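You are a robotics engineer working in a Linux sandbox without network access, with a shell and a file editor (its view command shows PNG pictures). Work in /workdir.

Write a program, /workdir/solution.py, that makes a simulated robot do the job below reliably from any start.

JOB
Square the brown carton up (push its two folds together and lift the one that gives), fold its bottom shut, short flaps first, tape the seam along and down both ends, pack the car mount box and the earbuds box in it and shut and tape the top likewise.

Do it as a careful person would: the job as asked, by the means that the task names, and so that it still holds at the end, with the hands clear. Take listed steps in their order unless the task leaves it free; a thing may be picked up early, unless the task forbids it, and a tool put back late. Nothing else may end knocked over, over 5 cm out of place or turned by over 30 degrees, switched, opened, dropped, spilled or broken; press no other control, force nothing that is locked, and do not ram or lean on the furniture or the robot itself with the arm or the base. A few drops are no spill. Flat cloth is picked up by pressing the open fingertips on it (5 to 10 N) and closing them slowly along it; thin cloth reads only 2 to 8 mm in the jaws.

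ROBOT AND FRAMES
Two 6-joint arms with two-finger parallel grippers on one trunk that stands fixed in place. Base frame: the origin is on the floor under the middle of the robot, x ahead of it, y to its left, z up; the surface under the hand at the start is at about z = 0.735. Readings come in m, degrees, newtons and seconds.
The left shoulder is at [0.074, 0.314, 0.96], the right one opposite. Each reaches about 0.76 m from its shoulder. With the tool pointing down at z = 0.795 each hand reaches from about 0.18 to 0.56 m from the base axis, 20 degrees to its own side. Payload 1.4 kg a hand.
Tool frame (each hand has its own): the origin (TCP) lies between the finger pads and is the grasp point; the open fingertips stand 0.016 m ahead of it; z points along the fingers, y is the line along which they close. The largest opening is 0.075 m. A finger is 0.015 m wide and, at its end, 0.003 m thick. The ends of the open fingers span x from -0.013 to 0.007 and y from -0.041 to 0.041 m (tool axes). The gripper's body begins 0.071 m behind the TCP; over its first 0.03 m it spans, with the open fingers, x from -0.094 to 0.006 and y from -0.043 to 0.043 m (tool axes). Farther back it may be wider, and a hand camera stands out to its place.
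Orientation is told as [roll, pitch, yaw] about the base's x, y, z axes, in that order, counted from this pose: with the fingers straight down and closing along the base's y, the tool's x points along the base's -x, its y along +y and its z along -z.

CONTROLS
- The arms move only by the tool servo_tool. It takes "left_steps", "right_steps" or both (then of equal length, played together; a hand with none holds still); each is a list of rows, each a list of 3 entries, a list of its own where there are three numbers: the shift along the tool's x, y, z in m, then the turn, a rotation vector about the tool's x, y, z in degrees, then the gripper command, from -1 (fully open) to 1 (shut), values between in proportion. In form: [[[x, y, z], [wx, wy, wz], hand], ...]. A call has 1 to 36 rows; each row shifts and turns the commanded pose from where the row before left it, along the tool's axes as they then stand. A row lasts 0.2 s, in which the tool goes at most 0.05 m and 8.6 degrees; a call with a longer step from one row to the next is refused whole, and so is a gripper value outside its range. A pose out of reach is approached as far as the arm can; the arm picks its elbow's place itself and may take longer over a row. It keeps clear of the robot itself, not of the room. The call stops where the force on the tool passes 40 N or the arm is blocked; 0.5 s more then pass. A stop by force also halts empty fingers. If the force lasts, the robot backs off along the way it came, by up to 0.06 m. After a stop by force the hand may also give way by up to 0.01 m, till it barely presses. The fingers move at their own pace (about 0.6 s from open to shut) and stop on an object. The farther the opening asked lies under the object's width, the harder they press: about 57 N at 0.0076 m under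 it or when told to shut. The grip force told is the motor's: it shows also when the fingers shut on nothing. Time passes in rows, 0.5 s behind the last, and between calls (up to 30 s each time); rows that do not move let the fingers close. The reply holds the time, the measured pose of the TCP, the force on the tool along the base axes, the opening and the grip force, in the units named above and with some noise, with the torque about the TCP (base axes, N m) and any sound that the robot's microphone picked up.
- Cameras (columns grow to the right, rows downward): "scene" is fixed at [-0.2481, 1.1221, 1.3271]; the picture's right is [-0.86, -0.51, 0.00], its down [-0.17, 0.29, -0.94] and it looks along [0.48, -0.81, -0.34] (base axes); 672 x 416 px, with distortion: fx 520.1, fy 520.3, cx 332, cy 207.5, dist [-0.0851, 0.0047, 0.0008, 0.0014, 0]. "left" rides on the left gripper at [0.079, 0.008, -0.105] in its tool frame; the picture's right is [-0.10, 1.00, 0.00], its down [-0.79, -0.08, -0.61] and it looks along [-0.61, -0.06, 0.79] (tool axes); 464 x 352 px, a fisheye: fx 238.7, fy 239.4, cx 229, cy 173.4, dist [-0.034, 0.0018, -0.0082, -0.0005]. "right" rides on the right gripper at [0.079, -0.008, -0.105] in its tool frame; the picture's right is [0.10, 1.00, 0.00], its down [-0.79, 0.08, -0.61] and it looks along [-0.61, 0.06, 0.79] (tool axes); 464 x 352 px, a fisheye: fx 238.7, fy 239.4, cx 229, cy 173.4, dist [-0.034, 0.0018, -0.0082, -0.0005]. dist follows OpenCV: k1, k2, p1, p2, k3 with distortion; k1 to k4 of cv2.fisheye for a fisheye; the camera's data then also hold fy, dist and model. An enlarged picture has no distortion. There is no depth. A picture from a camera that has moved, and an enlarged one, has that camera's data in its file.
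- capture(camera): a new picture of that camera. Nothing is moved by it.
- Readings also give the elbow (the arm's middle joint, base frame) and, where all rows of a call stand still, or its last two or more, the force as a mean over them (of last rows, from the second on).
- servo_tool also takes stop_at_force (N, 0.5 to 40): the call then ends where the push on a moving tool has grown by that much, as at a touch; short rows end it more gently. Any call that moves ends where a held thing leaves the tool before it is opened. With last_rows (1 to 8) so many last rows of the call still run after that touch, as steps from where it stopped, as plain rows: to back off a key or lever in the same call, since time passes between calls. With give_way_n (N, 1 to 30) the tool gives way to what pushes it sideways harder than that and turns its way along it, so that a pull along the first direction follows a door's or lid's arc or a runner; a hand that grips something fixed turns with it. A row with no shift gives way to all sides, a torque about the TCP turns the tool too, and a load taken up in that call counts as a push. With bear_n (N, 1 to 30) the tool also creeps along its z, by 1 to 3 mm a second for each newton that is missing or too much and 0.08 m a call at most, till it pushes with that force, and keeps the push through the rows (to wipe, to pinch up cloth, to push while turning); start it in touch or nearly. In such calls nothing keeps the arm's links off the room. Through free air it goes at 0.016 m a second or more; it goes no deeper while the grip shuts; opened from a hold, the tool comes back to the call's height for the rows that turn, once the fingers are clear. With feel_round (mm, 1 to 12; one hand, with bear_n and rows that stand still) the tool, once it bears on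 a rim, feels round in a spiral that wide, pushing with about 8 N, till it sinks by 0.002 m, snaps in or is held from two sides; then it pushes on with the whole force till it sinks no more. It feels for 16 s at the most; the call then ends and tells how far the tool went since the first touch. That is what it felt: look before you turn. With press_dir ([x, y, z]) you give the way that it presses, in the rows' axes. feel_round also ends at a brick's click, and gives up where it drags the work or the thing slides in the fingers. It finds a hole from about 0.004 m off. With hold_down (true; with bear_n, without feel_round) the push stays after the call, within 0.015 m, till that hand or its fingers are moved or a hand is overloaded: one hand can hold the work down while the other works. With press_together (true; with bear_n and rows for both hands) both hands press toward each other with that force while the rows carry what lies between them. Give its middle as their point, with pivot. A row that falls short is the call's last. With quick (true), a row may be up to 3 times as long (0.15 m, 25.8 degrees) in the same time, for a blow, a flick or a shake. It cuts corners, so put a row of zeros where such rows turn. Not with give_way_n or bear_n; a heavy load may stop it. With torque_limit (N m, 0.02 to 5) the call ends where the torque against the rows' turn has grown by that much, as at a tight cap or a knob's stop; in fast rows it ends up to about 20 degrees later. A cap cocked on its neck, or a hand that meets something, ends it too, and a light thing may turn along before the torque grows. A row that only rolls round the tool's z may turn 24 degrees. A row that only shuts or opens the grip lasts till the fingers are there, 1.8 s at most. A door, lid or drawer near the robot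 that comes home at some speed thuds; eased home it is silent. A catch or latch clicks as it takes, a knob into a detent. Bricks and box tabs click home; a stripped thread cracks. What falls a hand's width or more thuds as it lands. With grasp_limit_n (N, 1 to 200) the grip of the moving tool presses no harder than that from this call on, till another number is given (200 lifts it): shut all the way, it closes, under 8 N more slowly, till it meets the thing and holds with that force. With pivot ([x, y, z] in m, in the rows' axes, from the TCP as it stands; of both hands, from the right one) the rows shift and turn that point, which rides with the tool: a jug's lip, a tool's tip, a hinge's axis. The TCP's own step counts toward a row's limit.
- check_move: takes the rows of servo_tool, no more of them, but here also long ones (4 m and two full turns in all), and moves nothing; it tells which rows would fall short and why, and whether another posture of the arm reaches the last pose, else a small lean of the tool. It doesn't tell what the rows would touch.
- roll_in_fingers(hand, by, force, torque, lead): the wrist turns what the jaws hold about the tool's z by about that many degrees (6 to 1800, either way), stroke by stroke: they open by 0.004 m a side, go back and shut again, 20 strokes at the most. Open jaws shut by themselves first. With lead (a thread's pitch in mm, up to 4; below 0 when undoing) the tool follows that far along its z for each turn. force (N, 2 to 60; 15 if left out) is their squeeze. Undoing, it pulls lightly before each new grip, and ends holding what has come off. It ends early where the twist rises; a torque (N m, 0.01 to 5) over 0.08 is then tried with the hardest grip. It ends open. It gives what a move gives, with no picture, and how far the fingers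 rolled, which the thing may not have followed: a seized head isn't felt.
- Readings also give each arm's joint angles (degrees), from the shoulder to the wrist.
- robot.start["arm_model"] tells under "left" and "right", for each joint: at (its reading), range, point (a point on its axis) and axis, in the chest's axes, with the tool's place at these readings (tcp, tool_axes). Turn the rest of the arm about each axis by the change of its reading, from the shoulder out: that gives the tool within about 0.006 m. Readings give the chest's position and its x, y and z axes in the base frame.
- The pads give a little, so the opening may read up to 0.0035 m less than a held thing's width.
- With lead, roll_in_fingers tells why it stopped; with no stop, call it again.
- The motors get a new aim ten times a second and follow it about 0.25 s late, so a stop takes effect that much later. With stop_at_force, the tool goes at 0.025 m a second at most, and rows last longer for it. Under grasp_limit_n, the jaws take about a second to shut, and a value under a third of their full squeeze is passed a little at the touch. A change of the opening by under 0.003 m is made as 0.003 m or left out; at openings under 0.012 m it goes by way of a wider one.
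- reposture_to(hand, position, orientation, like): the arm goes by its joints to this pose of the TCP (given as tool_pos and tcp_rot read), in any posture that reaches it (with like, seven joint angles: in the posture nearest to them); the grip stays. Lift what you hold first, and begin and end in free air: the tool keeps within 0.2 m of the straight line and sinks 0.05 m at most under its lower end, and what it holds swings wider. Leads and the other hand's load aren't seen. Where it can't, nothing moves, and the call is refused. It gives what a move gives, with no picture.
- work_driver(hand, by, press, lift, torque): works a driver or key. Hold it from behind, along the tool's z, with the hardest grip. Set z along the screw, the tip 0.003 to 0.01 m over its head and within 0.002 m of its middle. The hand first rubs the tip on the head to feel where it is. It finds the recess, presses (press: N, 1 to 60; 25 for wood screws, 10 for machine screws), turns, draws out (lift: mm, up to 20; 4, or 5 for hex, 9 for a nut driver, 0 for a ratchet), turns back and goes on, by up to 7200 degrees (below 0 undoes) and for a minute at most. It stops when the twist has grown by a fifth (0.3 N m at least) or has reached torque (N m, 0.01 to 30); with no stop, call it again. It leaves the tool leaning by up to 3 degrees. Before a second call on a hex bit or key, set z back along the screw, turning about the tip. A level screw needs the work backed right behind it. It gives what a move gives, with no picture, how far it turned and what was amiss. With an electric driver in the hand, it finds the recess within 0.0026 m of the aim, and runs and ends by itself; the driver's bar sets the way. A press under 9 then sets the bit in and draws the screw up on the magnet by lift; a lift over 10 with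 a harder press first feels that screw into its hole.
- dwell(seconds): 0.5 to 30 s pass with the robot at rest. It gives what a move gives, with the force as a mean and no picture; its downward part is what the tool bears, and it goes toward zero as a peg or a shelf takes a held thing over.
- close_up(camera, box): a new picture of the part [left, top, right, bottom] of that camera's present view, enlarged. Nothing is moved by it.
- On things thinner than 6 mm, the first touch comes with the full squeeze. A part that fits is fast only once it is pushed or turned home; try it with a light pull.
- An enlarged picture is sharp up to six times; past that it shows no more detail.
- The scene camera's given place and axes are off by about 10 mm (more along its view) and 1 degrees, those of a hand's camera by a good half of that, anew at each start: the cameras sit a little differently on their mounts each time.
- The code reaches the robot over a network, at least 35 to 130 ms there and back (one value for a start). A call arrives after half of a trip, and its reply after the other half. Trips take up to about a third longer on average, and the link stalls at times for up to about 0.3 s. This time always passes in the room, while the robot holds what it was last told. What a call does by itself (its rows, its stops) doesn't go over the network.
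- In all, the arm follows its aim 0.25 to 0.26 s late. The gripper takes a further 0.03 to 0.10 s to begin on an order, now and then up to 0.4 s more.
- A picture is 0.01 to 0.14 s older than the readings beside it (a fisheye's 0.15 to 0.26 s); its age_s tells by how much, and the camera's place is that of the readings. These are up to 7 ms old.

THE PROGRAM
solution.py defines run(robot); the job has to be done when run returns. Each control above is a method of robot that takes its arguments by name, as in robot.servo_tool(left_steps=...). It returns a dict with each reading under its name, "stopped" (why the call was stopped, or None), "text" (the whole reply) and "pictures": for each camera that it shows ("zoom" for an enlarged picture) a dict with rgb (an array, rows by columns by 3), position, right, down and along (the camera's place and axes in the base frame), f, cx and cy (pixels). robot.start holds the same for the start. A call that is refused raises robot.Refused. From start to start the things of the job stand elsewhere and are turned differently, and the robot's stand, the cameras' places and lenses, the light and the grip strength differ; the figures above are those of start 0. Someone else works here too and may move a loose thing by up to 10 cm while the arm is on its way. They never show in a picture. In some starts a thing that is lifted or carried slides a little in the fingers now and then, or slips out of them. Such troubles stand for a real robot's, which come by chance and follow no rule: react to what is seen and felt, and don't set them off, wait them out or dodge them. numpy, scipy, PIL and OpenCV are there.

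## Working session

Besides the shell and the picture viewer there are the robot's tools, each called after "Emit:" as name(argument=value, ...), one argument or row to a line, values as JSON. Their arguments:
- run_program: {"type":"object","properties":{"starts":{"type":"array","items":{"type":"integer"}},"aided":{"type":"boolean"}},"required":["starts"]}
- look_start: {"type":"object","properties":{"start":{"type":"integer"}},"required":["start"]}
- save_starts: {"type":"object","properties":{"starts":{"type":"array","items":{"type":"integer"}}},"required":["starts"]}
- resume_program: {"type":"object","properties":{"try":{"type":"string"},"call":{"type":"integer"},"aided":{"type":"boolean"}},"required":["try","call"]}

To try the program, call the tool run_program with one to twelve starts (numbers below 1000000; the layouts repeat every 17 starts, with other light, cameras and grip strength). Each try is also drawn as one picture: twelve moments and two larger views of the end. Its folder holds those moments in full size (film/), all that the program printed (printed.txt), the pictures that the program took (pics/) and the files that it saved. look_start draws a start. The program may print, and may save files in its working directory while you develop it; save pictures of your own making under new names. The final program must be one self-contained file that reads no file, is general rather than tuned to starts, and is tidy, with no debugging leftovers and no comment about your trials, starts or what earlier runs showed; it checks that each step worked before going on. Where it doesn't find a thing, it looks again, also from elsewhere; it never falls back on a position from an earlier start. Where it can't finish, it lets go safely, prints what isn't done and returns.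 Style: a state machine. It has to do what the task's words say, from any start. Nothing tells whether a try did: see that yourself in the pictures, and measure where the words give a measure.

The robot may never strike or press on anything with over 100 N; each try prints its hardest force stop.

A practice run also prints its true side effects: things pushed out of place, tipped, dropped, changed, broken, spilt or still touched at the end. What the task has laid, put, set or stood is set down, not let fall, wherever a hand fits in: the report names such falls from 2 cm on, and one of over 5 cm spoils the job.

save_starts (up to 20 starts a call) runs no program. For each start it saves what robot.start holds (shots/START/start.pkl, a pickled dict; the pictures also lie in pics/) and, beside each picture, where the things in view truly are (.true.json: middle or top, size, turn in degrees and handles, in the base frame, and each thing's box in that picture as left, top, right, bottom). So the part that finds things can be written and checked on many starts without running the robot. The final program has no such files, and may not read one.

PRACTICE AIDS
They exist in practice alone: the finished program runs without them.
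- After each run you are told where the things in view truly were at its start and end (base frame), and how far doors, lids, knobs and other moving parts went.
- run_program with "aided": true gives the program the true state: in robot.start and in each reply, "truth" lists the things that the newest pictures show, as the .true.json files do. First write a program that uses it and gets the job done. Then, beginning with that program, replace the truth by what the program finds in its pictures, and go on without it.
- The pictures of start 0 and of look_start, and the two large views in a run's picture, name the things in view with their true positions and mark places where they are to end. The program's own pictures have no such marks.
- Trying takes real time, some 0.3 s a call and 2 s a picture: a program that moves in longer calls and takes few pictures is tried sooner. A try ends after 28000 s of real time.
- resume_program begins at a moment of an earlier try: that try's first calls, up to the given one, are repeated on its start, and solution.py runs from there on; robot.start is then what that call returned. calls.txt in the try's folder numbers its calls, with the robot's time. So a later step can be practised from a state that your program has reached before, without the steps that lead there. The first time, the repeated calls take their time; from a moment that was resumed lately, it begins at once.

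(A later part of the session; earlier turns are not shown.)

```bash
cd /workdir && cat p/35_carton.py && sed -n 1,420p p/40_job.py
```

```text
# ---------------------------------------------------------------- what is known of the carton

UNFOLDED, SHORT_IN, SPRUNG, FOLDED = (0, 0, 0, 0), (0, 97, 0, 97), (53, 97, 53, 97), (90, 97, 90, 97)
HALF_LENGTH, HALF_WIDTH = LENGTH / 2 + CARD, WIDTH / 2 + CARD


class Carton(namedtuple('Carton', 'x y yaw shear standing near far')):
    """Its yaw is that of the long walls, toward the right. The near opening faces up when the
    carton stands, and away from the robot when it lies; near and far hold their flaps' folds."""

    @property
    def centre(self):
        if self.standing:
            return vec(self.x, self.y, BOARD_TOP + HEIGHT / 2 + (FLAP if self.far == UNFOLDED else CARD))
        return vec(self.x, self.y, BOARD_TOP + CARD + WIDTH / 2 * sin(self.shear))

    @property
    def top(self):
        """The middle of the standing carton's upper opening."""
        return self.centre + UP * HEIGHT / 2

    @property
    def left(self):
        return -heading(self.yaw)

    @property
    def away(self):
        return cross(self.left, UP)

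    def blocks(self):
        axes = turn(UP * self.yaw) @ turn(X * 90 * self.standing)
        return carton_blocks(self.centre, axes, self.shear, self.near, self.far)

    def leaning(self, arm, inward, forward=0):
        """Axes for a hand that leans in over its end of the carton, its camera outside."""
        out = self.left * arm.side
        return turn(-self.left * forward) @ frame(-out * sin(inward) - UP * cos(inward), x=out)

    def on_flap(self, hinge, out, fold, radius, off):
        """A point `off` outside a flap at the upper opening, and the flap's outward normal."""
        normal = out * cos(fold) + UP * sin(fold)
        return self.top + hinge + radius * (UP * cos(fold) - out * sin(fold)) + off * normal, normal

    def fold_at(self, hinge, out, point):
        """The fold of a flap that passes through this point."""
        way = point - self.top - hinge
        return wrap(atan2(-way @ out, way[2]) - 60) + 60


# ---------------------------------------------------------------- the job

REST = (0, 5, 100, 70, 90, 0)
SURVEY = (((0, 5, 100, 70, 90, 0), (12, 15, 95, 39, 66, -70)),
          ((-15, -5, 141, 24, 53, -23), (37, -1, 106, 53, 109, 30)),
          ((2, 18, 93, 53, 44, -29), (7, -7, 141, 15, 52, -26)),
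          ((14, 39, 50, 71, 45, 58), (-3, -7, 127, 62, 55, -91)),
          ((26, -5, 131, 22, 74, 22), (-10, 35, 89, 69, 49, 17)),
          ((35, -12, 123, 43, 61, -47), (0, 5, 100, 70, 90, 0)))
NEAR, FAR = (.12, .12, 40), (.2, .26, 90)       # how far from its last place a thing is looked for
CAMERA = vec(.079, 0, -.105)
GUN = 'tape gun'
GUN_REST = vec(.39, -.44, 55)       # here the right hand can take the gun either way round
ROLLER, ROLLER_RADIUS = vec(.2235, -.034, 0), .012
WIDTHS = {GUN: .023, 'car mount box': .054, 'earbuds box': .054}      # as the jaws read them
# For packing: how far behind its middle a box is gripped, the hand's pitch, and the box's offset in the carton.
PACKING = {'car mount box': (.03, 6, -.008), 'earbuds box': (.02, 0, -.01)}

# The pose of a held thing's own axes in the tool's.
Held = namedtuple('Held', 'name at axes')


class Job:
    """The state machine. Each state does one step, checks it, and names the state to come."""

    def __init__(self, robot):
        self.body = Body(robot)
        self.eyes = Eyes(self.body)
        self.left, self.right = self.arms = self.body.arms
        self.board = self.bench = self.carton = self.gun_home = None
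        self.places = {}        # (x, y, yaw) of the boxes and the gun
        self.held = {arm: None for arm in self.arms}
        self.packed, self.ends_taped = [], 0

    # ------------------------------------------------------------ looking

    def viewpoint(self, arm, target, azimuth, slope):
        """The pose with the camera on the target that looks most nearly this way and is easy to reach."""
        for swing, dip, distance in itertools.product((0, 15, -15, -30), (0, -8, 8, -16), (.38, .33, .44)):
            way = heading(-arm.side * (azimuth + swing)) * cos(slope + dip) - UP * sin(slope + dip)
            view = Goal(target - way * distance, rpy(0, slope + dip - 72, atan2(way[1], way[0])), OPEN, at=CAMERA)
            if arm.ease(view) > 8 and view.p[1] * arm.side > .15:
                return view
        return arm.posture(REST, OPEN)

    def look(self, target, azimuth, slope=48, arms=None):
        arms = arms or self.arms
        self.body.fly({arm: self.viewpoint(arm, target, azimuth, slope) for arm in arms})
        self.views = [self.eyes.take(arm) for arm in arms]

    def find_carton(self, *stances, arms=None):
        """Looks for the carton as it was last known, or as one of the stances given; first near
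        its place, then from other sides and all over the table."""
        stances, best = stances or [self.carton], (0, None)
        for azimuth, spans in ((60, NEAR), (80, NEAR), (40, FAR), (70, FAR)):
            self.look(stances[0].centre + UP * .02, azimuth, arms=arms)
            best = max(best, self.match(stances, spans), key=lambda found: found[0])
            if best[0] > .55:
                self.carton = best[1]
                return self.carton
        raise Trouble('the carton is not seen as it should stand')

    def match(self, stances, spans):
        """The share of the edges shown for the stance that suits the last views best, and that stance."""
        found = []
        for stance in stances:
            x, quality = self.eyes.locate(self.views, lambda *x: Carton(*x, *stance[4:]).blocks(), stance[:4],
                                          [.01 if stance.shear < 5 else 8], spans)
            found.append((quality, Carton(*x, *stance[4:])))
            if quality > .8:
                break
        return max(found, key=lambda match: match[0])

    def on_carton(self, middle, spans):
        """What the last views show of a patch, given from the carton's top toward the left, away and up."""
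        carton = self.carton
        points = carton.top + grid(middle, spans, [.005] * 3) @ vec(carton.left, carton.away, UP)
        return visible(self.views, points, carton.blocks())

    def taped(self, along, up, spans):
        """Whether a patch in line with the seam is redder than the card beside it."""
        strip, *bare = (self.on_carton((along, across, up), spans) @ (2, 1, 0) for across in (0, -.05, .05))
        bare = np.concatenate(bare)
        return len(strip) > 0 and len(bare) > 0 and np.mean(strip > np.median(bare) + .035) > .85

    def strip_shows(self):
        """Whether tape is seen down the right end and along the seam to beyond its middle."""
        seam = self.taped(-.04, CARD, (.06, .01, 0))
        for azimuth in (85, 70, 50):
            self.look(self.carton.top, azimuth, 34, [self.right])
            seam = seam or self.taped(-.04, CARD, (.06, .01, 0))
            if seam and self.taped(-HALF_LENGTH - .002, -.022, (0, .01, .01)):
                return True
        return False

    def holds(self, name):
        """Whether the last views show this box in the open carton."""
        height = sum(BOXES[other][1][2] for other in {*self.packed, name})
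        seen = self.on_carton((0, 0, height - HEIGHT), (.1, .065, 0))
        return (likeness(seen, COLOURS[BOXES[name][0]]) > .5).sum() > 20

    def floor(self, points):
        """The height of the board or the table under each point; nan off the table."""
        x, y, _ = ((np.atleast_2d(points) - vec(*self.board[:2], 0)) @ turn(UP * self.board[2])).T
        table = np.where((abs(x - .15) < .41) & (abs(y) < .58), BOARD_TOP - .006, np.nan)
        return np.where((abs(x) < .23) & (abs(y) < .49), BOARD_TOP, table)

    def origin(self, name, place):
        """The middle of a box's foot, or of the gun's handle."""
        floor = np.nan_to_num(self.floor(vec(*place[:2], 0))[0], nan=BOARD_TOP)
        return vec(*place[:2], BOARD_TOP + .029 if name == GUN else floor)

    def spot(self, name, views, guess, spans):
        """The place of a box or the gun in these views, or None."""
        height = self.origin(name, guess)[2]

        def build(x, y, yaw, z):
            return gun_blocks(vec(x, y, z), turn(UP * yaw)) if name == GUN else box_blocks(name, x, y, yaw, z)

        place, quality = self.eyes.locate(views, build, (*guess, height), [.008], spans)
        return vec(*place[:2], wrap(place[2])) if quality > .45 else None

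    def search(self, arm, name):
        """Looks for a box or the gun all over this arm's side of the table."""
        views = []
        for q in (REST, (-35, 0, 110, 55, 90, 0), (35, 0, 110, 55, 90, 0), (0, -15, 130, 25, 90, 0)):
            self.body.fly({arm: arm.posture(q, OPEN)})
            views.append(self.eyes.take(arm))
            place = self.spot(name, views, (.42, .3 * arm.side, 0), (.26, .4, 175))
            if place is not None:
                return place
        raise Trouble(f'the {name} is not found')

    # ------------------------------------------------------------ picking and placing

    def pick(self, arm, name, holds):
        """Takes a thing by the easiest of holds(place), looking at it again as the hand comes down."""
        heights = [.11, .055]
        for _ in range(8):
            if self.places.get(name) is None:
                self.places[name] = self.search(arm, name)
            place = self.places[name]
            hold = max(holds(place), key=lambda goal: arm.ease(goal, backed(goal, .11)))
            if not heights:
                break
            self.body.move({arm: backed(hold, heights[0])}, .25, by_joints=len(heights) > 1)
            seen = self.places[name] = self.spot(name, [self.eyes.take(arm)], place, NEAR)
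            if seen is not None and norm((seen - place)[:2]) < .018 and abs(wrap(seen[2] - place[2])) < 12:
                heights.pop(0)
            elif len(heights) < 2:
                heights = [.11, .055]
                self.body.move({arm: backed(hold, .11)})
        else:
            raise Trouble(f'the {name} does not stay where it is seen')
        self.body.move({arm: backed(hold, .025)}, .1)
        self.body.settle(arm)
        self.body.move({arm: hold}, .06)
        self.body.grip(arm, SHUT, 6, grasp_limit_n=200 if name == GUN else 30)
        if abs(arm.opening - WIDTHS[name]) > .007:
            self.body.grip(arm, OPEN, grasp_limit_n=200)
            self.body.move({arm: backed(hold, .11)})
            raise Trouble(f'the {name} was missed')
        p, R = arm.pose(ZERO)
        way = heading(place[2])
        axes = frame(UP - R[:, 1] * R[2, 1], x=way - R[:, 1] * (R[:, 1] @ way))
        self.held[arm] = Held(name, R.T @ (self.origin(name, place) - p) * vec(1, 0, 1), R.T @ axes)
        self.weigh(arm)

    def weigh(self, arm):
        held = self.held[arm]
        weight, centre = {GUN: (4.1, vec(.12, .01, 0)), 'car mount box': (1.5, ZERO),
                          'earbuds box': (.6, ZERO)}[held.name] if held else (0, ZERO)
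        arm.weight, arm.weight_at = weight, held.at + held.axes @ centre if held else ZERO

    def carried(self, arm, p, axes, push=ZERO, at=ZERO):
        """The goal that brings the point `at` of the held thing to p, and its axes to `axes`."""
        held = self.held[arm]
        return Goal(p, axes @ held.axes.T, SHUT, push, held.at + held.axes @ at)

    def resting(self, arm, place):
        return self.carried(arm, self.origin(self.held[arm].name, place), turn(UP * place[2]))

    def let_go(self, arm, goal):
        """Lowers what is held the last bit, till it stands, and opens the hand."""
        self.body.move({arm: raised(goal, .02)}, .1)
        self.body.settle(arm)
        self.body.move({arm: goal}, .04)
        self.held[arm] = None
        self.weigh(arm)
        self.body.move({arm: goal._replace(push=-UP * 1.5)}, .04)
        self.body.grip(arm, OPEN, grasp_limit_n=200)

    def put(self, arm, place):
        name, goal = self.held[arm].name, self.resting(arm, place)
        self.body.move({arm: backed(goal, .07)}, .15)
        self.let_go(arm, goal)
        self.places[name] = np.array(place)
        self.body.move({arm: backed(goal, .11)._replace(grip=OPEN)})

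    def shift(self, arm, place):
        """Moves what was just picked to another place on the table."""
        p, R = arm.pose()
        self.body.move({arm: [Goal(p + UP * .02, R), backed(Goal(p + UP * .02, R), .06)]})
        self.put(arm, place)

    def box_holds(self, name, place, back, pitch):
        p = self.origin(name, place) + UP * (BOXES[name][1][2] - .016)
        return [Goal(p - heading(yaw) * back, rpy(0, pitch, yaw), OPEN) for yaw in (place[2], place[2] + 180)]

    def gun_holds(self, place, nose, leans):
        """Grips of the handle with the gun's nose toward the tool's x (1) or away from it (-1)."""
        axes = turn(UP * place[2])
        p = self.origin(GUN, place) + axes @ vec(.03, 0, 0)
        return [Goal(p, axes @ np.diag([nose, -nose, -1]) @ turn(Y * lean * nose), OPEN, at=ZERO) for lean in leans]

    def pick_gun(self, nose, leans):
        self.pick(self.right, GUN, lambda place: self.gun_holds(place, nose, leans))

    def rest(self, *arms):
        self.body.fly({arm: arm.posture(REST) for arm in arms})

    # ------------------------------------------------------------ states: making room

    def survey(self):
        views = []
        for pair in SURVEY:
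            self.body.fly({arm: arm.posture(q, OPEN) for arm, q in zip(self.arms, pair)})
            views += [self.eyes.take(arm) for arm in self.arms]
        flat, self.board, quality = self.eyes.calibrate(views)
        if quality < .5:
            raise Trouble('the flat carton and the board are not seen clearly')
        self.carton = Carton(*flat, 2.0, False, UNFOLDED, UNFOLDED)
        self.right.wall = self.board[1] - .6
        self.bench = vec(.435, np.clip(self.board[1], -.135, -.085) + .11, 0)
        for name in BOXES:
            self.places[name] = self.spot(name, views[0::2], (.42, .17, 0), (.25, .3, 175))
        self.places[GUN] = self.spot(GUN, views[1::2], (.38, -.56, 10), (.2, .27, 60))
        return 'make_room'

    def outline(self, name, place, margin):
        corners = grid(ZERO, np.r_[BOXES[name][1][:2] / 2 + margin, 0], np.r_[BOXES[name][1][:2] / 2 + margin, 1])
        return moved(corners, np.array([place]))[0]

    def in_the_way(self, name, place, margin=0):
        x, y, _ = (self.outline(name, place, margin) - self.bench).T
        return ((abs(x) < .16) & (y < .2)).any()

    def box_ease(self, name, place, back, pitch):
        return max(self.left.ease(hold, backed(hold, .11)) for hold in self.box_holds(name, place, back, pitch))

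    def packable(self, name, place):
        return self.box_ease(name, place, *PACKING[name][:2])

    def parking_place(self, name):
        """The nearest level, free place out of the way from which a box can be packed, and the hand's
        pitch for taking it there."""
        now = self.places[name]
        pitches = {pitch: self.box_ease(name, now, 0, pitch) for pitch in (15, 0, -12, -24, -36)}
        wanted = min(8, max(pitches.values()))
        for place in sorted(grid((.4, .27, 15), (.2, .21, 75), (.02, .01, 30)), key=lambda place: norm((place - now)[:2])):
            if (np.ptp(self.floor(self.outline(name, place, .008))) == 0 and not self.in_the_way(name, place, .01)
                    and all(norm((place - self.places[other])[:2]) > .125 for other in BOXES if other != name)
                    and self.packable(name, place) > 8):
                ease, pitch = max((min(ease, self.box_ease(name, place, 0, pitch)), pitch) for pitch, ease in pitches.items())
                if ease >= wanted:
                    return place, pitch
        raise Trouble(f'there is no room for the {name}')

    def make_room(self):
        """Moves the boxes aside where they would be hit, or could not be taken as packing needs."""
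        arm = self.left
        for name in BOXES:
            if self.places[name] is None:
                self.places[name] = self.search(arm, name)
        for name in BOXES:
            if self.in_the_way(name, self.places[name]) or self.packable(name, self.places[name]) < 4:
                place, pitch = self.parking_place(name)
                self.pick(arm, name, lambda place: self.box_holds(name, place, 0, pitch))
                self.shift(arm, max((place, place + (0, 0, 180)), key=lambda way: arm.ease(self.resting(arm, way))))
        return 'place_flat'

    def slide(self, step, handle, height):
        """Two fingertips press on the carton, `handle` to either side of its middle, and slide it
        by a step (x, y, yaw)."""
        carton = self.carton
        middle = level(carton.centre) + UP * height

        def spot(arm, share):
            return middle + vec(*step[:2], 0) * share + turn(UP * step[2] * share) @ handle * arm.side

        def finger(arm, share, force=0, drag=0):
            ahead = unit(spot(arm, share + .01) - spot(arm, share))
            return arm.pointing(spot(arm, share), push=ahead * drag - UP * force)

        self.body.fly({arm: raised(finger(arm, 0), .06) for arm in self.arms})
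        self.body.move({arm: [finger(arm, 0), finger(arm, 0, 5)] for arm in self.arms}, .1)
        self.body.move({arm: [finger(arm, share, 5, 2) for share in np.linspace(0, 1, 7)] for arm in self.arms}, .07)
        self.body.insist([{arm: finger(arm, 1, 5, 2) for arm in self.arms}], .04)
        self.body.move({arm: [finger(arm, 1, force) for force in (5, 3.5, 2, 1, 0)] + [raised(finger(arm, 1), .06)]
                        for arm in self.arms})
        self.carton = Carton(*(step + carton[:3]), *carton[3:])

    def place_flat(self):
        """Slides the flat carton to where both hands reach it well."""
        for _ in range(7):
            flat = self.find_carton()
            step = vec(self.bench[0], self.bench[1] - .11, -90) - flat[:3]
            if (abs(step) < (.018, .02, 7)).all():
                return 'square'
            if abs(step[2]) > 20:       # its corners swing wide, and must stay clear of what is behind the board
                step[0] = min(step[0], self.board[0] + .025 - flat.x)
            step *= min(1, 45 / (abs(step[2]) + 1), .15 / norm(step[:2]))
            way = heading(90 - step[2] / 2)
            self.slide(step, way / max(abs(way @ flat.left) / .165, abs(way @ flat.away) / .1, 1 / .145), BOARD_TOP + .012)
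        raise Trouble('the flat carton does not slide into place')

    # ------------------------------------------------------------ states: squaring up

    def square(self):
        """Pushes the two folds together and lifts the right one, then pushes the right wall upright."""
        flat, left, right = self.carton, self.left, self.right
        u, yaw = flat.left, flat.yaw + 90

        def finger(arm, p, push=ZERO, lean=28):
            return Goal(p, rpy(-lean * arm.side, 0, yaw), SHUT, push)

        beside = {arm: level(flat.centre + u * arm.side * .205) + UP * BOARD_TOP for arm in self.arms}
        self.body.fly({arm: finger(arm, p + UP * .08) for arm, p in beside.items()})
        self.body.move({arm: finger(arm, p + UP * .018) for arm, p in beside.items()})
        self.body.move({arm: finger(arm, p - UP * .002, -UP * 3) for arm, p in beside.items()}, .03)
        start = right.pose()[0] + UP * .003
        self.body.move({right: [finger(right, start), finger(right, start + u * .035, u * 2)]}, .04)
        stop = left.pose()[0]
        span = norm(stop - right.pose()[0])
        for force in np.arange(6, 33, 2.5):
            tilt = np.interp(force, (6, 11, 32), (3, 9, 14))
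            way = u * cos(tilt) - UP * sin(tilt)
            self.body.move({left: finger(left, stop, -u * force * .8 - UP * 2),
                            right: finger(right, stop - way * span, way * force)}, .04)
            if norm(left.pose()[0] - right.pose()[0]) < span - .018:
                break
        else:
            raise Trouble('the carton does not open')
        stop = left.pose()[0]
        hinge = level(stop - u * .227) + UP * (BOARD_TOP + .002)

        def wall(angle, force=0, off=.002):
            out = UP * -cos(angle) - u * sin(angle)
            return Goal(hinge + .13 * (UP * sin(angle) - u * cos(angle)) + out * off, rpy(30, -5, yaw), SHUT, -out * force)

        self.body.move({left: [finger(left, stop, -UP * 3 - u, lean) for lean in (35, 47, 58)],
                        right: [wall(angle, 2.5) for angle in (85, 102, 120)]}, .075)
        self.body.wait(10)
        self.body.move({right: [wall(100), wall(80, off=.03)]}, .1)
        self.body.move({left: Goal(stop + u * .08 + UP * .14, rpy(-40, -10, yaw)),
                        right: raised(wall(75, off=.03), .11)})
        x, y, _ = hinge + u * .112
        self.carton = flat._replace(x=x, y=y, shear=75)
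        return 'ease_creases'

    def ease_creases(self):
        """Leans the walls far over for a while, so that they spring back to square."""
        carton = self.find_carton(*[self.carton._replace(shear=shear) for shear in (80, 65, 50)])
        u, arm = carton.left, self.right
        floor = carton.centre - WIDTH / 2 * (UP * sin(carton.shear) - u * cos(carton.shear))

        def finger(angle, force, lift=0):
            p = floor - u * (.03 + WIDTH * cos(angle)) + UP * (WIDTH * sin(angle) + CARD + lift)
            return Goal(p, rpy(15, -12, carton.yaw + 90), SHUT, -UP * force)

        self.body.fly({self.left: self.left.posture(REST), arm: finger(carton.shear, 0, .05)})
        self.body.move({arm: [finger(carton.shear, 0), finger(carton.shear, 4), finger(100, 4.5),
                              finger(117, 4.5), finger(137, 6)]}, .06)
        self.body.wait(15)
        self.body.move({arm: [finger(115, 1.5), finger(100, 0), finger(90, 0, .015)]}, .04)
        self.body.move({arm: finger(90, 0, .07)})
        x, y, _ = floor
        carton = self.find_carton(*[carton._replace(x=x, y=y, shear=shear) for shear in (90, 75, 55)])
        if carton.shear < 85:
            raise Trouble('the carton does not stay square')
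        return 'tip_up'

    def tip_up(self):
        """Pinches the upper flap on the robot's side and stands the carton on its other end."""
        carton, arm = self.carton, self.right
        shut, foot = carton.near == FOLDED, self.bench[0] - .09
        depth, hang, aside = (HEIGHT / 2 + CARD, 60, .005) if shut else (HEIGHT / 2 + FLAP, 50, self.bench[1] - .035)

        def pinch(tilt, edge, bend, lift, grip, swing=40):
            """`edge` is where the lower edge of the other end stands."""
            axes = turn(UP * (carton.yaw + 90) * (1 - tilt / 90)) @ turn(Y * tilt)
            centre = vec(edge, carton.y if tilt < 46 else aside, BOARD_TOP + lift) + turn(Y * tilt) @ vec(-depth, 0, .078)
            way, normal = axes @ vec(-cos(bend), 0, -sin(bend)), axes @ vec(-sin(bend), 0, cos(bend))
            return Goal(centre + axes @ vec(-.051, 0, .0765) + way * .048,
                        frame(-way * cos(swing) + axes[:, 1] * sin(swing), y=-normal), grip, at=ZERO)

        edge = carton.x + depth
        hold = pinch(0, edge, -22, -.004, OPEN, 30)
        behind = hold._replace(p=hold.p - hold.R[:, 2] * .06)
        self.body.fly({self.left: self.left.posture(REST), arm: raised(behind, .05)})
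        self.body.move({arm: raised(behind, -.02)})
        self.body.move({arm: [raised(hold, -.012), hold]}, .075)
        self.body.grip(arm, SHUT, 5)
        self.body.move({arm: [pinch(20, edge - .025, -18, -.005, SHUT), pinch(45, foot + .08, -15, .004, SHUT),
                              pinch(hang, foot, -15, .006, SHUT), pinch(hang, foot, -15, -.018, SHUT),
                              pinch(72, foot, -5, -.016, SHUT)]}, .07)
        self.body.grip(arm, .45, 3)
        upright = pinch(92, foot, 12, -.005, .45)
        self.body.move({arm: [pinch(82, foot, 5, -.005, .45), upright]}, .05)
        self.body.move({arm: upright._replace(p=upright.p - upright.R[:, 2] * .08 + UP * .01)})
        standing = Carton(self.bench[0], aside + .025, -90, 94, True, UNFOLDED, carton.near)
        if not self.find_carton(standing, carton).standing:
            raise Trouble('the carton did not come to stand')
        return 'pack' if shut else 'fold_short_flaps'

    # ------------------------------------------------------------ states: shutting an opening

    def fold_short_flaps(self):
```

```bash
cd /workdir && sed -n 420,790p p/40_job.py
```

```text
    def fold_short_flaps(self):
        """Presses them far down into the carton, so that they spring back to level."""
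        carton = self.carton

        def hinge(arm):
            return carton.left * arm.side * .112 - UP * .004, carton.left * arm.side

        def finger(arm, fold, moment=0, off=.006):
            p, normal = carton.on_flap(*hinge(arm), fold, .055, off)
            inward = np.interp(fold, (0, 60, 110, 145), (35, 30, 20, 16))
            return Goal(p, carton.leaning(arm, inward, np.interp(fold, (0, 110), (15, 10))), SHUT, -normal * moment / .055)

        def folds():
            return [carton.fold_at(*hinge(arm), arm.pose()[0]) for arm in self.arms]

        self.body.fly({arm: raised(finger(arm, 0, off=.035), .06) for arm in self.arms})
        self.body.move({arm: finger(arm, 0, off=.035) for arm in self.arms})
        self.body.move({arm: [finger(arm, 0)] + [finger(arm, fold, .35) for fold in (20, 45, 70, 90)]
                        for arm in self.arms}, .06)
        if min(folds()) > 60:
            self.body.move({arm: [finger(arm, fold, .35) for fold in (110, 128, 143)] for arm in self.arms}, .06)
            self.body.wait(10)
        deepest = min(folds())
        self.body.move({arm: [finger(arm, fold, off=off) for fold, off in ((135, .006), (110, .01), (85, .02), (60, .04))
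                              if fold < deepest] + [raised(finger(arm, 0, off=.02), .06)] for arm in self.arms}, .12)
        if deepest < 135:
            self.find_carton(*[carton._replace(near=(0, fold, 0, fold)) for fold in (0, 30, 60)])
            raise Trouble('the short flaps do not go down')
        self.find_carton(carton._replace(near=SHORT_IN, shear=92))
        return 'fold_long_flaps'

    def fold_long_flaps(self):
        """The right hand draws the far flap down while the left one braces the carton, and then
        holds the carton by that flap while the left one pushes the near flap down."""
        carton, left, right = self.carton, self.left, self.right

        def hinge(arm):
            return -carton.away * arm.side * .0765, -carton.away * arm.side

        def finger(arm, fold, force=0, off=.005):
            p, normal = carton.on_flap(*hinge(arm), fold, np.interp(fold, (0, 40, 90), (.059, .064, .06)), off)
            forward = np.interp(fold, (0, 90), (22, 4) if arm is right else (-10, 0))
            return Goal(p + carton.left * arm.side * .022, carton.leaning(arm, 45, forward), SHUT, -normal * force)

        def brace(push, off=.004):
            p = carton.on_flap(*hinge(left), 0, -.008, off)[0]
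            return Goal(p - carton.left * .03, carton.leaning(left, 38, 32), SHUT, -level(push))

        def anchor(push):
            return Goal(pinned, carton.leaning(right, 36), SHUT, -UP * 8.5 - level(push) * .75)

        def fold(arm, other, hold):
            def stage(*flap):
                return {arm: finger(arm, *flap), other: hold(finger(arm, *flap).push)}

            self.body.move(stage(0, 1), .06)
            self.body.insist([stage(angle, 6) for angle in (18, 36, 54)], .05)
            self.body.move(in_turn(stage(72, 7), stage(90, 9.5)), .05)
            miss = arm.pose()[0] - finger(arm, 90).p
            return miss[2] < .008 and norm(miss) < .025

        self.body.fly({left: raised(brace(ZERO, .045), .1), right: raised(finger(right, 0, off=.035), .04)})
        self.body.move({left: brace(ZERO, .025), right: finger(right, 0, off=.03)})
        self.body.settle(left, right)
        away = [brace(ZERO, .03), raised(brace(ZERO, .045), .1)]
        if fold(right, left, brace):
            pinned = right.pose()[0]
            self.body.move({left: [brace(ZERO, .03), finger(left, 0, off=.035)], right: anchor(ZERO)})
            if fold(left, right, anchor):
                self.body.wait(8)
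            away = [finger(left, 70, off=.01), raised(finger(left, 50, off=.035), .05)]
        self.body.move({left: away, right: [finger(right, 70, off=.01), raised(finger(right, 50, off=.035), .05)]}, .1)
        if min(self.find_long_flaps()) < 20:
            raise Trouble('the long flaps do not go down')
        return 'tape' if self.gun_home is not None else 'turn_gun'

    def find_long_flaps(self):
        folds = itertools.product((53, 10), (97,), (53, 10), (97,))
        return self.find_carton(*[self.carton._replace(near=near) for near in folds]).near[::2]

    def turn_gun(self):
        """The gun can only be taken the wrong way round where it lies, so it is first laid down turned."""
        self.rest(self.right)
        self.pick_gun(-1, (10, 20, 30, 40))
        if self.gun_home is None:
            self.gun_home = self.places[GUN]
        self.shift(self.right, GUN_REST)
        self.rest(self.right)
        return 'tape'

    def holding(self, lift, force, opening):
        """The left hand's open fingers on the two long flaps."""
        carton = self.carton
        return Goal(carton.top + carton.left * .05 + UP * (.004 + lift), carton.leaning(self.left, 38), gap(opening),
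                    -UP * force)

    def tape(self):
        """Runs a strip up the right end and along the seam, while the left hand holds the flaps down."""
        left, right = self.arms
        self.body.fly({left: backed(self.holding(.06, 0, .07), .04)})
        self.body.move({left: [self.holding(.05, 0, .07), self.holding(.03, 0, .07), self.holding(.015, 6, .06),
                               self.holding(0, 15, .045)]}, .07)
        if left.pose()[0][2] > self.carton.top[2] + .016:
            raise Trouble('the long flaps do not lie down')
        self.find_carton(self.carton._replace(near=FOLDED), arms=[right])
        self.rest(right)
        self.pick_gun(1, [25])
        self.body.move({right: raised(self.resting(right, self.places[GUN]), .1)})
        self.run_strip()
        self.lay_gun_down()
        self.find_carton(self.carton, self.carton._replace(near=SPRUNG))
        if not self.strip_shows():
            raise Trouble('the tape has not stuck')
        self.ends_taped += 1
        if self.ends_taped % 2:
            return 'spin'
        return 'return_gun' if self.packed else 'turn_over'

    def gun_upright(self, p, lean, push=ZERO):
        """The goal with the roller at p; the lean is the handle's, toward the left."""
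        u = self.carton.left
        return self.carried(self.right, p, frame(cross(UP, u), x=-UP * cos(lean) - u * sin(lean)), push, ROLLER)

    def gun_aloft(self):
        return self.gun_upright(vec(.44, -.27, .93), -45)

    def run_strip(self):
        left, right = self.arms
        carton, r = self.carton, ROLLER_RADIUS
        corner = carton.top + UP * CARD / 2 - carton.left * HALF_LENGTH
        axes, fix = np.stack([carton.left, UP, carton.away], 1), vec(0, 0, 0)

        def roll(along, up, lean, press=(0, 0), speed=.06, slack=.03):
            """One move of the roller, counted from the corner. What it is off by, where it does not
            press, is taken out in the next. Gives where it has got to."""
            aim, free = vec(along, up, 0), vec(*press, 0) == 0
            goal = self.gun_upright(corner + axes @ (aim + fix * free), lean, axes[:, :2] @ press)
            self.body.move({right: goal}, speed)
            reached = (right.pose(goal.at)[0] - corner) @ axes
            fix[:] = np.clip(fix + .6 * (aim - reached), -.025, .025) * free
            if norm(aim - reached) > slack:
                raise Trouble('the roller has left its way')
            return reached

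        self.body.fly({right: self.gun_aloft()})
        roll(-.05, -.045, -42, speed=.15)
        roll(-.025, -.048, -42)
        self.body.sounds = ''
        for up in (-.048, -.03, -.012, .002):
            roll(-r, up, -42, (4.5, 0))
        if not any(roll(-.008, r + .004, -38, (1, 0))[1] > r - .002 for _ in range(4)):
            raise Trouble('the roller does not get over the edge')
        if not any(roll(.008, r + .002, -27)[0] > .004 for _ in range(4)):
            raise Trouble('the roller does not get over the edge')
        roll(.016, r, -20, (0, -3))
        for along in (.04, .068, .095):
            roll(along, r, -15, (0, -6))
        self.body.move({left: [self.holding(0, 0, .045), self.holding(.06, 0, .045)]}, .1)
        self.body.fly({left: left.posture((-20, 5, 100, 70, 90, 0))})
        for along in (.13, .17, .2, .22):
            roll(along, r, -15, (0, -6.5))
        unrolled = 'rip' in self.body.sounds
        roll(.222, r, -20, (0, -1))
        for along, up, lean in ((.25, r, -30), (.275, .016, -38), (.3, .028, -46), (.325, .028, -48), (.345, .01, -52)):
            if unrolled and 'snap' not in self.body.sounds:
                roll(along, up, lean, (0, -1), slack=.08)
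        self.body.move({right: [self.gun_upright(corner + axes @ (along, .08, 0), -35) for along in (.27, 0)]}, .2)
        self.body.move({right: self.gun_aloft()}, .2)

    def lay_gun_down(self):
        self.body.fly({self.right: raised(self.resting(self.right, GUN_REST), .1)})
        self.put(self.right, GUN_REST)
        self.rest(self.right)

    def spin(self):
        """Turns the carton end for end, bit by bit, and keeps it in the middle."""
        for _ in range(9):
            carton = self.carton
            to_go, astray = 90 - carton.yaw, vec(self.bench[0] - .01, 0, 0) - level(carton.top)
            if abs(to_go) < 7 and (abs(astray) < (.028, .05, 1)).all():
                self.carton = carton._replace(yaw=carton.yaw - 180)
                return 'tape'
            self.twist(np.clip(to_go, -62, 62) if abs(to_go) >= 7 else -40, astray)
        raise Trouble('the carton does not turn round')

    def twist(self, angle, shift):
        """Two fingertips on opposite walls turn the standing carton, and shift it as far as that allows."""
        carton, sense = self.carton, np.sign(angle)
        pegs = []
        for k in range(4):
            out = turn(UP * 90 * k) @ carton.away
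            depth, lever = (HALF_LENGTH, .04) if k % 2 else (HALF_WIDTH, .07)
            spot = out * depth + cross(UP, out) * sense * lever
            pegs.append(((atan2(spot[1], spot[0] * sense) - 25) % 360, lever, out, spot))
        ahead, lever, out, spot = min(pegs, key=lambda peg: peg[0])     # so that the arms stay side by side
        angle = sense * min(abs(angle), 137 - ahead)
        middles, most = [carton.top], abs(angle) * lever * .0012
        for share in np.linspace(0, 1, 9)[1:]:
            way = turn(UP * angle * share) @ out
            middles.append(middles[-1] + way * np.clip(way @ (carton.top + shift - middles[-1]), -most, most))

        def peg(arm, k, off=0):
            turned = turn(UP * angle * k / 8) * arm.side
            return arm.against(middles[k] + turned @ (spot + out * off), turned @ out, 0 if off else 1)

        self.body.fly({arm: raised(peg(arm, 0, .018), .055) for arm in self.arms})
        self.body.move({arm: peg(arm, 0, .018) for arm in self.arms})
        self.body.settle(*self.arms)
        self.body.move({arm: [peg(arm, k) for k in range(9)] for arm in self.arms}, .06)
        self.body.move({arm: [peg(arm, 8, .018), raised(peg(arm, 8, .018), .055)] for arm in self.arms})
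        self.find_carton(Carton(*middles[-1][:2], carton.yaw + angle, *carton[3:]))

    # ------------------------------------------------------------ states: turning over and packing

    def turn_over(self):
        """Two fingertips on the end walls make an axle, on which the carton swings onto its side.
        They only hold there with the hands nearly level."""
        carton = self.carton
        lying = Carton(self.bench[0] + .025, .02, -90, 90, False, FOLDED, UNFOLDED)
        axle = carton.centre - carton.away * .046 + UP * .002

        def clamp(arm, slant, p, stance, force=7, off=.004):
            inward = -stance.left * arm.side
            axes = frame(inward * cos(slant) + stance.away * sin(slant) - UP * .2, x=stance.away - UP * .5)
            return Goal(p - inward * (HALF_LENGTH + off), axes, SHUT, inward * force)

        def rolled(tilt, lift=0):
            return vec(lying.x - .127, lying.y, BOARD_TOP + lift) + turn(Y * tilt) @ vec(-.125, 0, .129), lying

        def go(*stages, speed=.04):
            self.body.move({arm: [clamp(arm, slants[arm], *stage) for stage in stages] for arm in self.arms}, speed)

        slants = {arm: max(range(14, 34, 3), key=lambda slant: arm.ease(
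            clamp(arm, slant, axle, carton, 0, .025), clamp(arm, slant, *rolled(60)))) for arm in self.arms}
        self.body.fly({arm: clamp(arm, slants[arm], axle + UP * .1, carton, 0, .03) for arm in self.arms})
        go((axle, carton, 0, .025), speed=.15)
        self.body.settle(*self.arms)
        go((axle, carton, 0), (axle, carton), (axle + vec(.02, 0, .035), carton), (axle + vec(.025, 0, .06), carton))
        go(rolled(60, .01), rolled(70), rolled(80, -.002), rolled(90, -.005), (*rolled(90, -.005), 0))
        go((*rolled(90), 0, .025), (*rolled(90, .12), 0, .035), speed=.15)
        if self.find_carton(lying, carton).standing:
            raise Trouble('the carton did not tip over')
        return 'tip_up'

    def pack(self):
        """Sets the next box down across the middle of the carton, clear of the short flaps' swing."""
        arm, name = self.left, list(BOXES)[len(self.packed)]
        back, pitch, offset = PACKING[name]
        carton = self.carton
        self.rest(*self.arms)
        self.pick(arm, name, lambda place: self.box_holds(name, place, back, pitch))
        floor = BOARD_TOP + CARD + sum(BOXES[other][1][2] for other in self.packed)
        way = carton.away * -np.sign(self.held[arm].axes[0, 0])

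        def inside(foot, tilt):
            return self.carried(arm, level(carton.centre + carton.away * offset) + UP * foot,
                                turn(-carton.left * tilt) @ frame(UP, x=way))

        p, R = arm.pose()
        self.body.move({arm: Goal(p + UP * .1, R)})
        over = inside(.955, 14 + pitch)
        self.body.fly({arm: over._replace(p=vec(.36, .25, .955))})
        self.body.move({arm: over})
        self.body.settle(arm)
        self.body.move({arm: [inside(.88, 6 + pitch), inside(floor + .05, 2)]}, .1)
        self.let_go(arm, inside(floor, 0))
        self.body.move({arm: [goal._replace(grip=gap(.07)) for goal in (
            Goal(*self.above(carton, .86, 0)), Goal(*self.above(carton, .96, 14)))]})
        self.find_carton()
        if not self.holds(name):
            self.places[name] = None
            raise Trouble(f'the {name} is not in the carton')
        self.packed.append(name)
        return 'pack' if len(self.packed) < len(BOXES) else 'fold_short_flaps'

    @staticmethod
    def above(carton, height, tilt):
        return level(carton.centre - carton.away * .034) + UP * height, rpy(0, -tilt, carton.yaw + 90)

    def return_gun(self):
        self.rest(*self.arms)
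        self.pick_gun(-1, [max((10, 20, 30, 40), key=lambda lean: min(
            self.right.ease(*self.gun_holds(place, -1, [lean])) for place in (self.gun_home, self.places[GUN])))])
        self.shift(self.right, self.gun_home)
        self.rest(self.right)
        return None

    # ------------------------------------------------------------ the machine

    def clear_hands(self):
        """Takes the hands clear and puts down what they hold."""
        for arm in self.arms:
            if self.held[arm] and arm.opening < WIDTHS[self.held[arm].name] - .01:
                self.places[self.held[arm].name] = self.held[arm] = None
                self.weigh(arm)
            here = Goal(*arm.pose())
            self.body.move({arm: here._replace(grip=SHUT if self.held[arm] else min(arm.grip, gap(.012)))}, .05)
            clear = raised(here, max(0, min(.12, .97 - here.p[2])))
            self.body.move({arm: max(clear, backed(raised(here, .04), .04), key=lambda goal: min(arm.ease(goal), 0))}, .1)
        for arm in self.arms:
            if self.held[arm]:
                name = self.held[arm].name
                place = GUN_REST if name == GUN else self.places[name]
                self.body.fly({arm: raised(self.resting(arm, place), .2 if name in BOXES else .1)})
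                self.put(arm, place)
        self.body.fly({arm: arm.posture(REST, OPEN) for arm in self.arms})

    def make_safe(self):
        for _ in range(3):
            if not isinstance(self.attempt(self.clear_hands), Trouble):
                return

    def take_stock(self, state):
        """Looks how things stand after a step has failed, and names the state that suits that."""
        known = self.carton
        if state in ('survey', 'make_room', 'turn_gun', 'return_gun'):
            return state
        if state in ('place_flat', 'square', 'ease_creases', 'tip_up') and not self.ends_taped:
            lying = known._replace(standing=False)
            carton = self.find_carton(known, *[lying._replace(shear=shear) for shear in (2, 60, 90)],
                                      known._replace(standing=True, shear=90))
            return ('fold_short_flaps' if carton.standing else 'place_flat' if carton.shear < 25 else
                    'ease_creases' if carton.shear < 85 else 'tip_up')
        if state in ('turn_over', 'tip_up'):
            carton = self.find_carton(known, *[Carton(*known[:4], *stance) for stance in (
                (True, FOLDED, UNFOLDED), (False, FOLDED, UNFOLDED), (True, UNFOLDED, FOLDED))])
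            return 'tip_up' if not carton.standing else 'turn_over' if carton.near == FOLDED else 'pack'
        if state == 'fold_long_flaps':
            return state if max(self.find_long_flaps()) > 20 else 'fold_short_flaps'
        self.find_carton()
        if state == 'pack' and self.holds(list(BOXES)[len(self.packed)]):
            self.packed.append(list(BOXES)[len(self.packed)])
            return 'pack' if len(self.packed) < len(BOXES) else 'fold_short_flaps'
        return state

    def attempt(self, step, *arguments):
        """What a step gives, or the trouble that it ran into."""
        try:
            return step(*arguments)
        except (Trouble, self.body.robot.Refused) as trouble:
            return Trouble(str(trouble))

    def run(self, state='survey'):
        failures = Counter()
        while state:
            outcome = self.attempt(getattr(self, state))
            while isinstance(outcome, Trouble):
                print(f'{state}: {outcome}')
                failures[state, self.ends_taped] += 1
                self.make_safe()
                if failures[state, self.ends_taped] > 3:
                    return self.give_up(state)
                outcome = self.attempt(self.take_stock, state)
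            state = outcome

    def give_up(self, state):
        if self.gun_home is not None and state != 'return_gun':
            if isinstance(self.attempt(self.return_gun), Trouble):
                self.make_safe()
        print(f'Not done: stuck at "{state}", with {self.ends_taped} of 4 seam ends taped and '
              f'{len(self.packed)} of {len(BOXES)} boxes packed.')


def run(robot):
    Job(robot).run()
```

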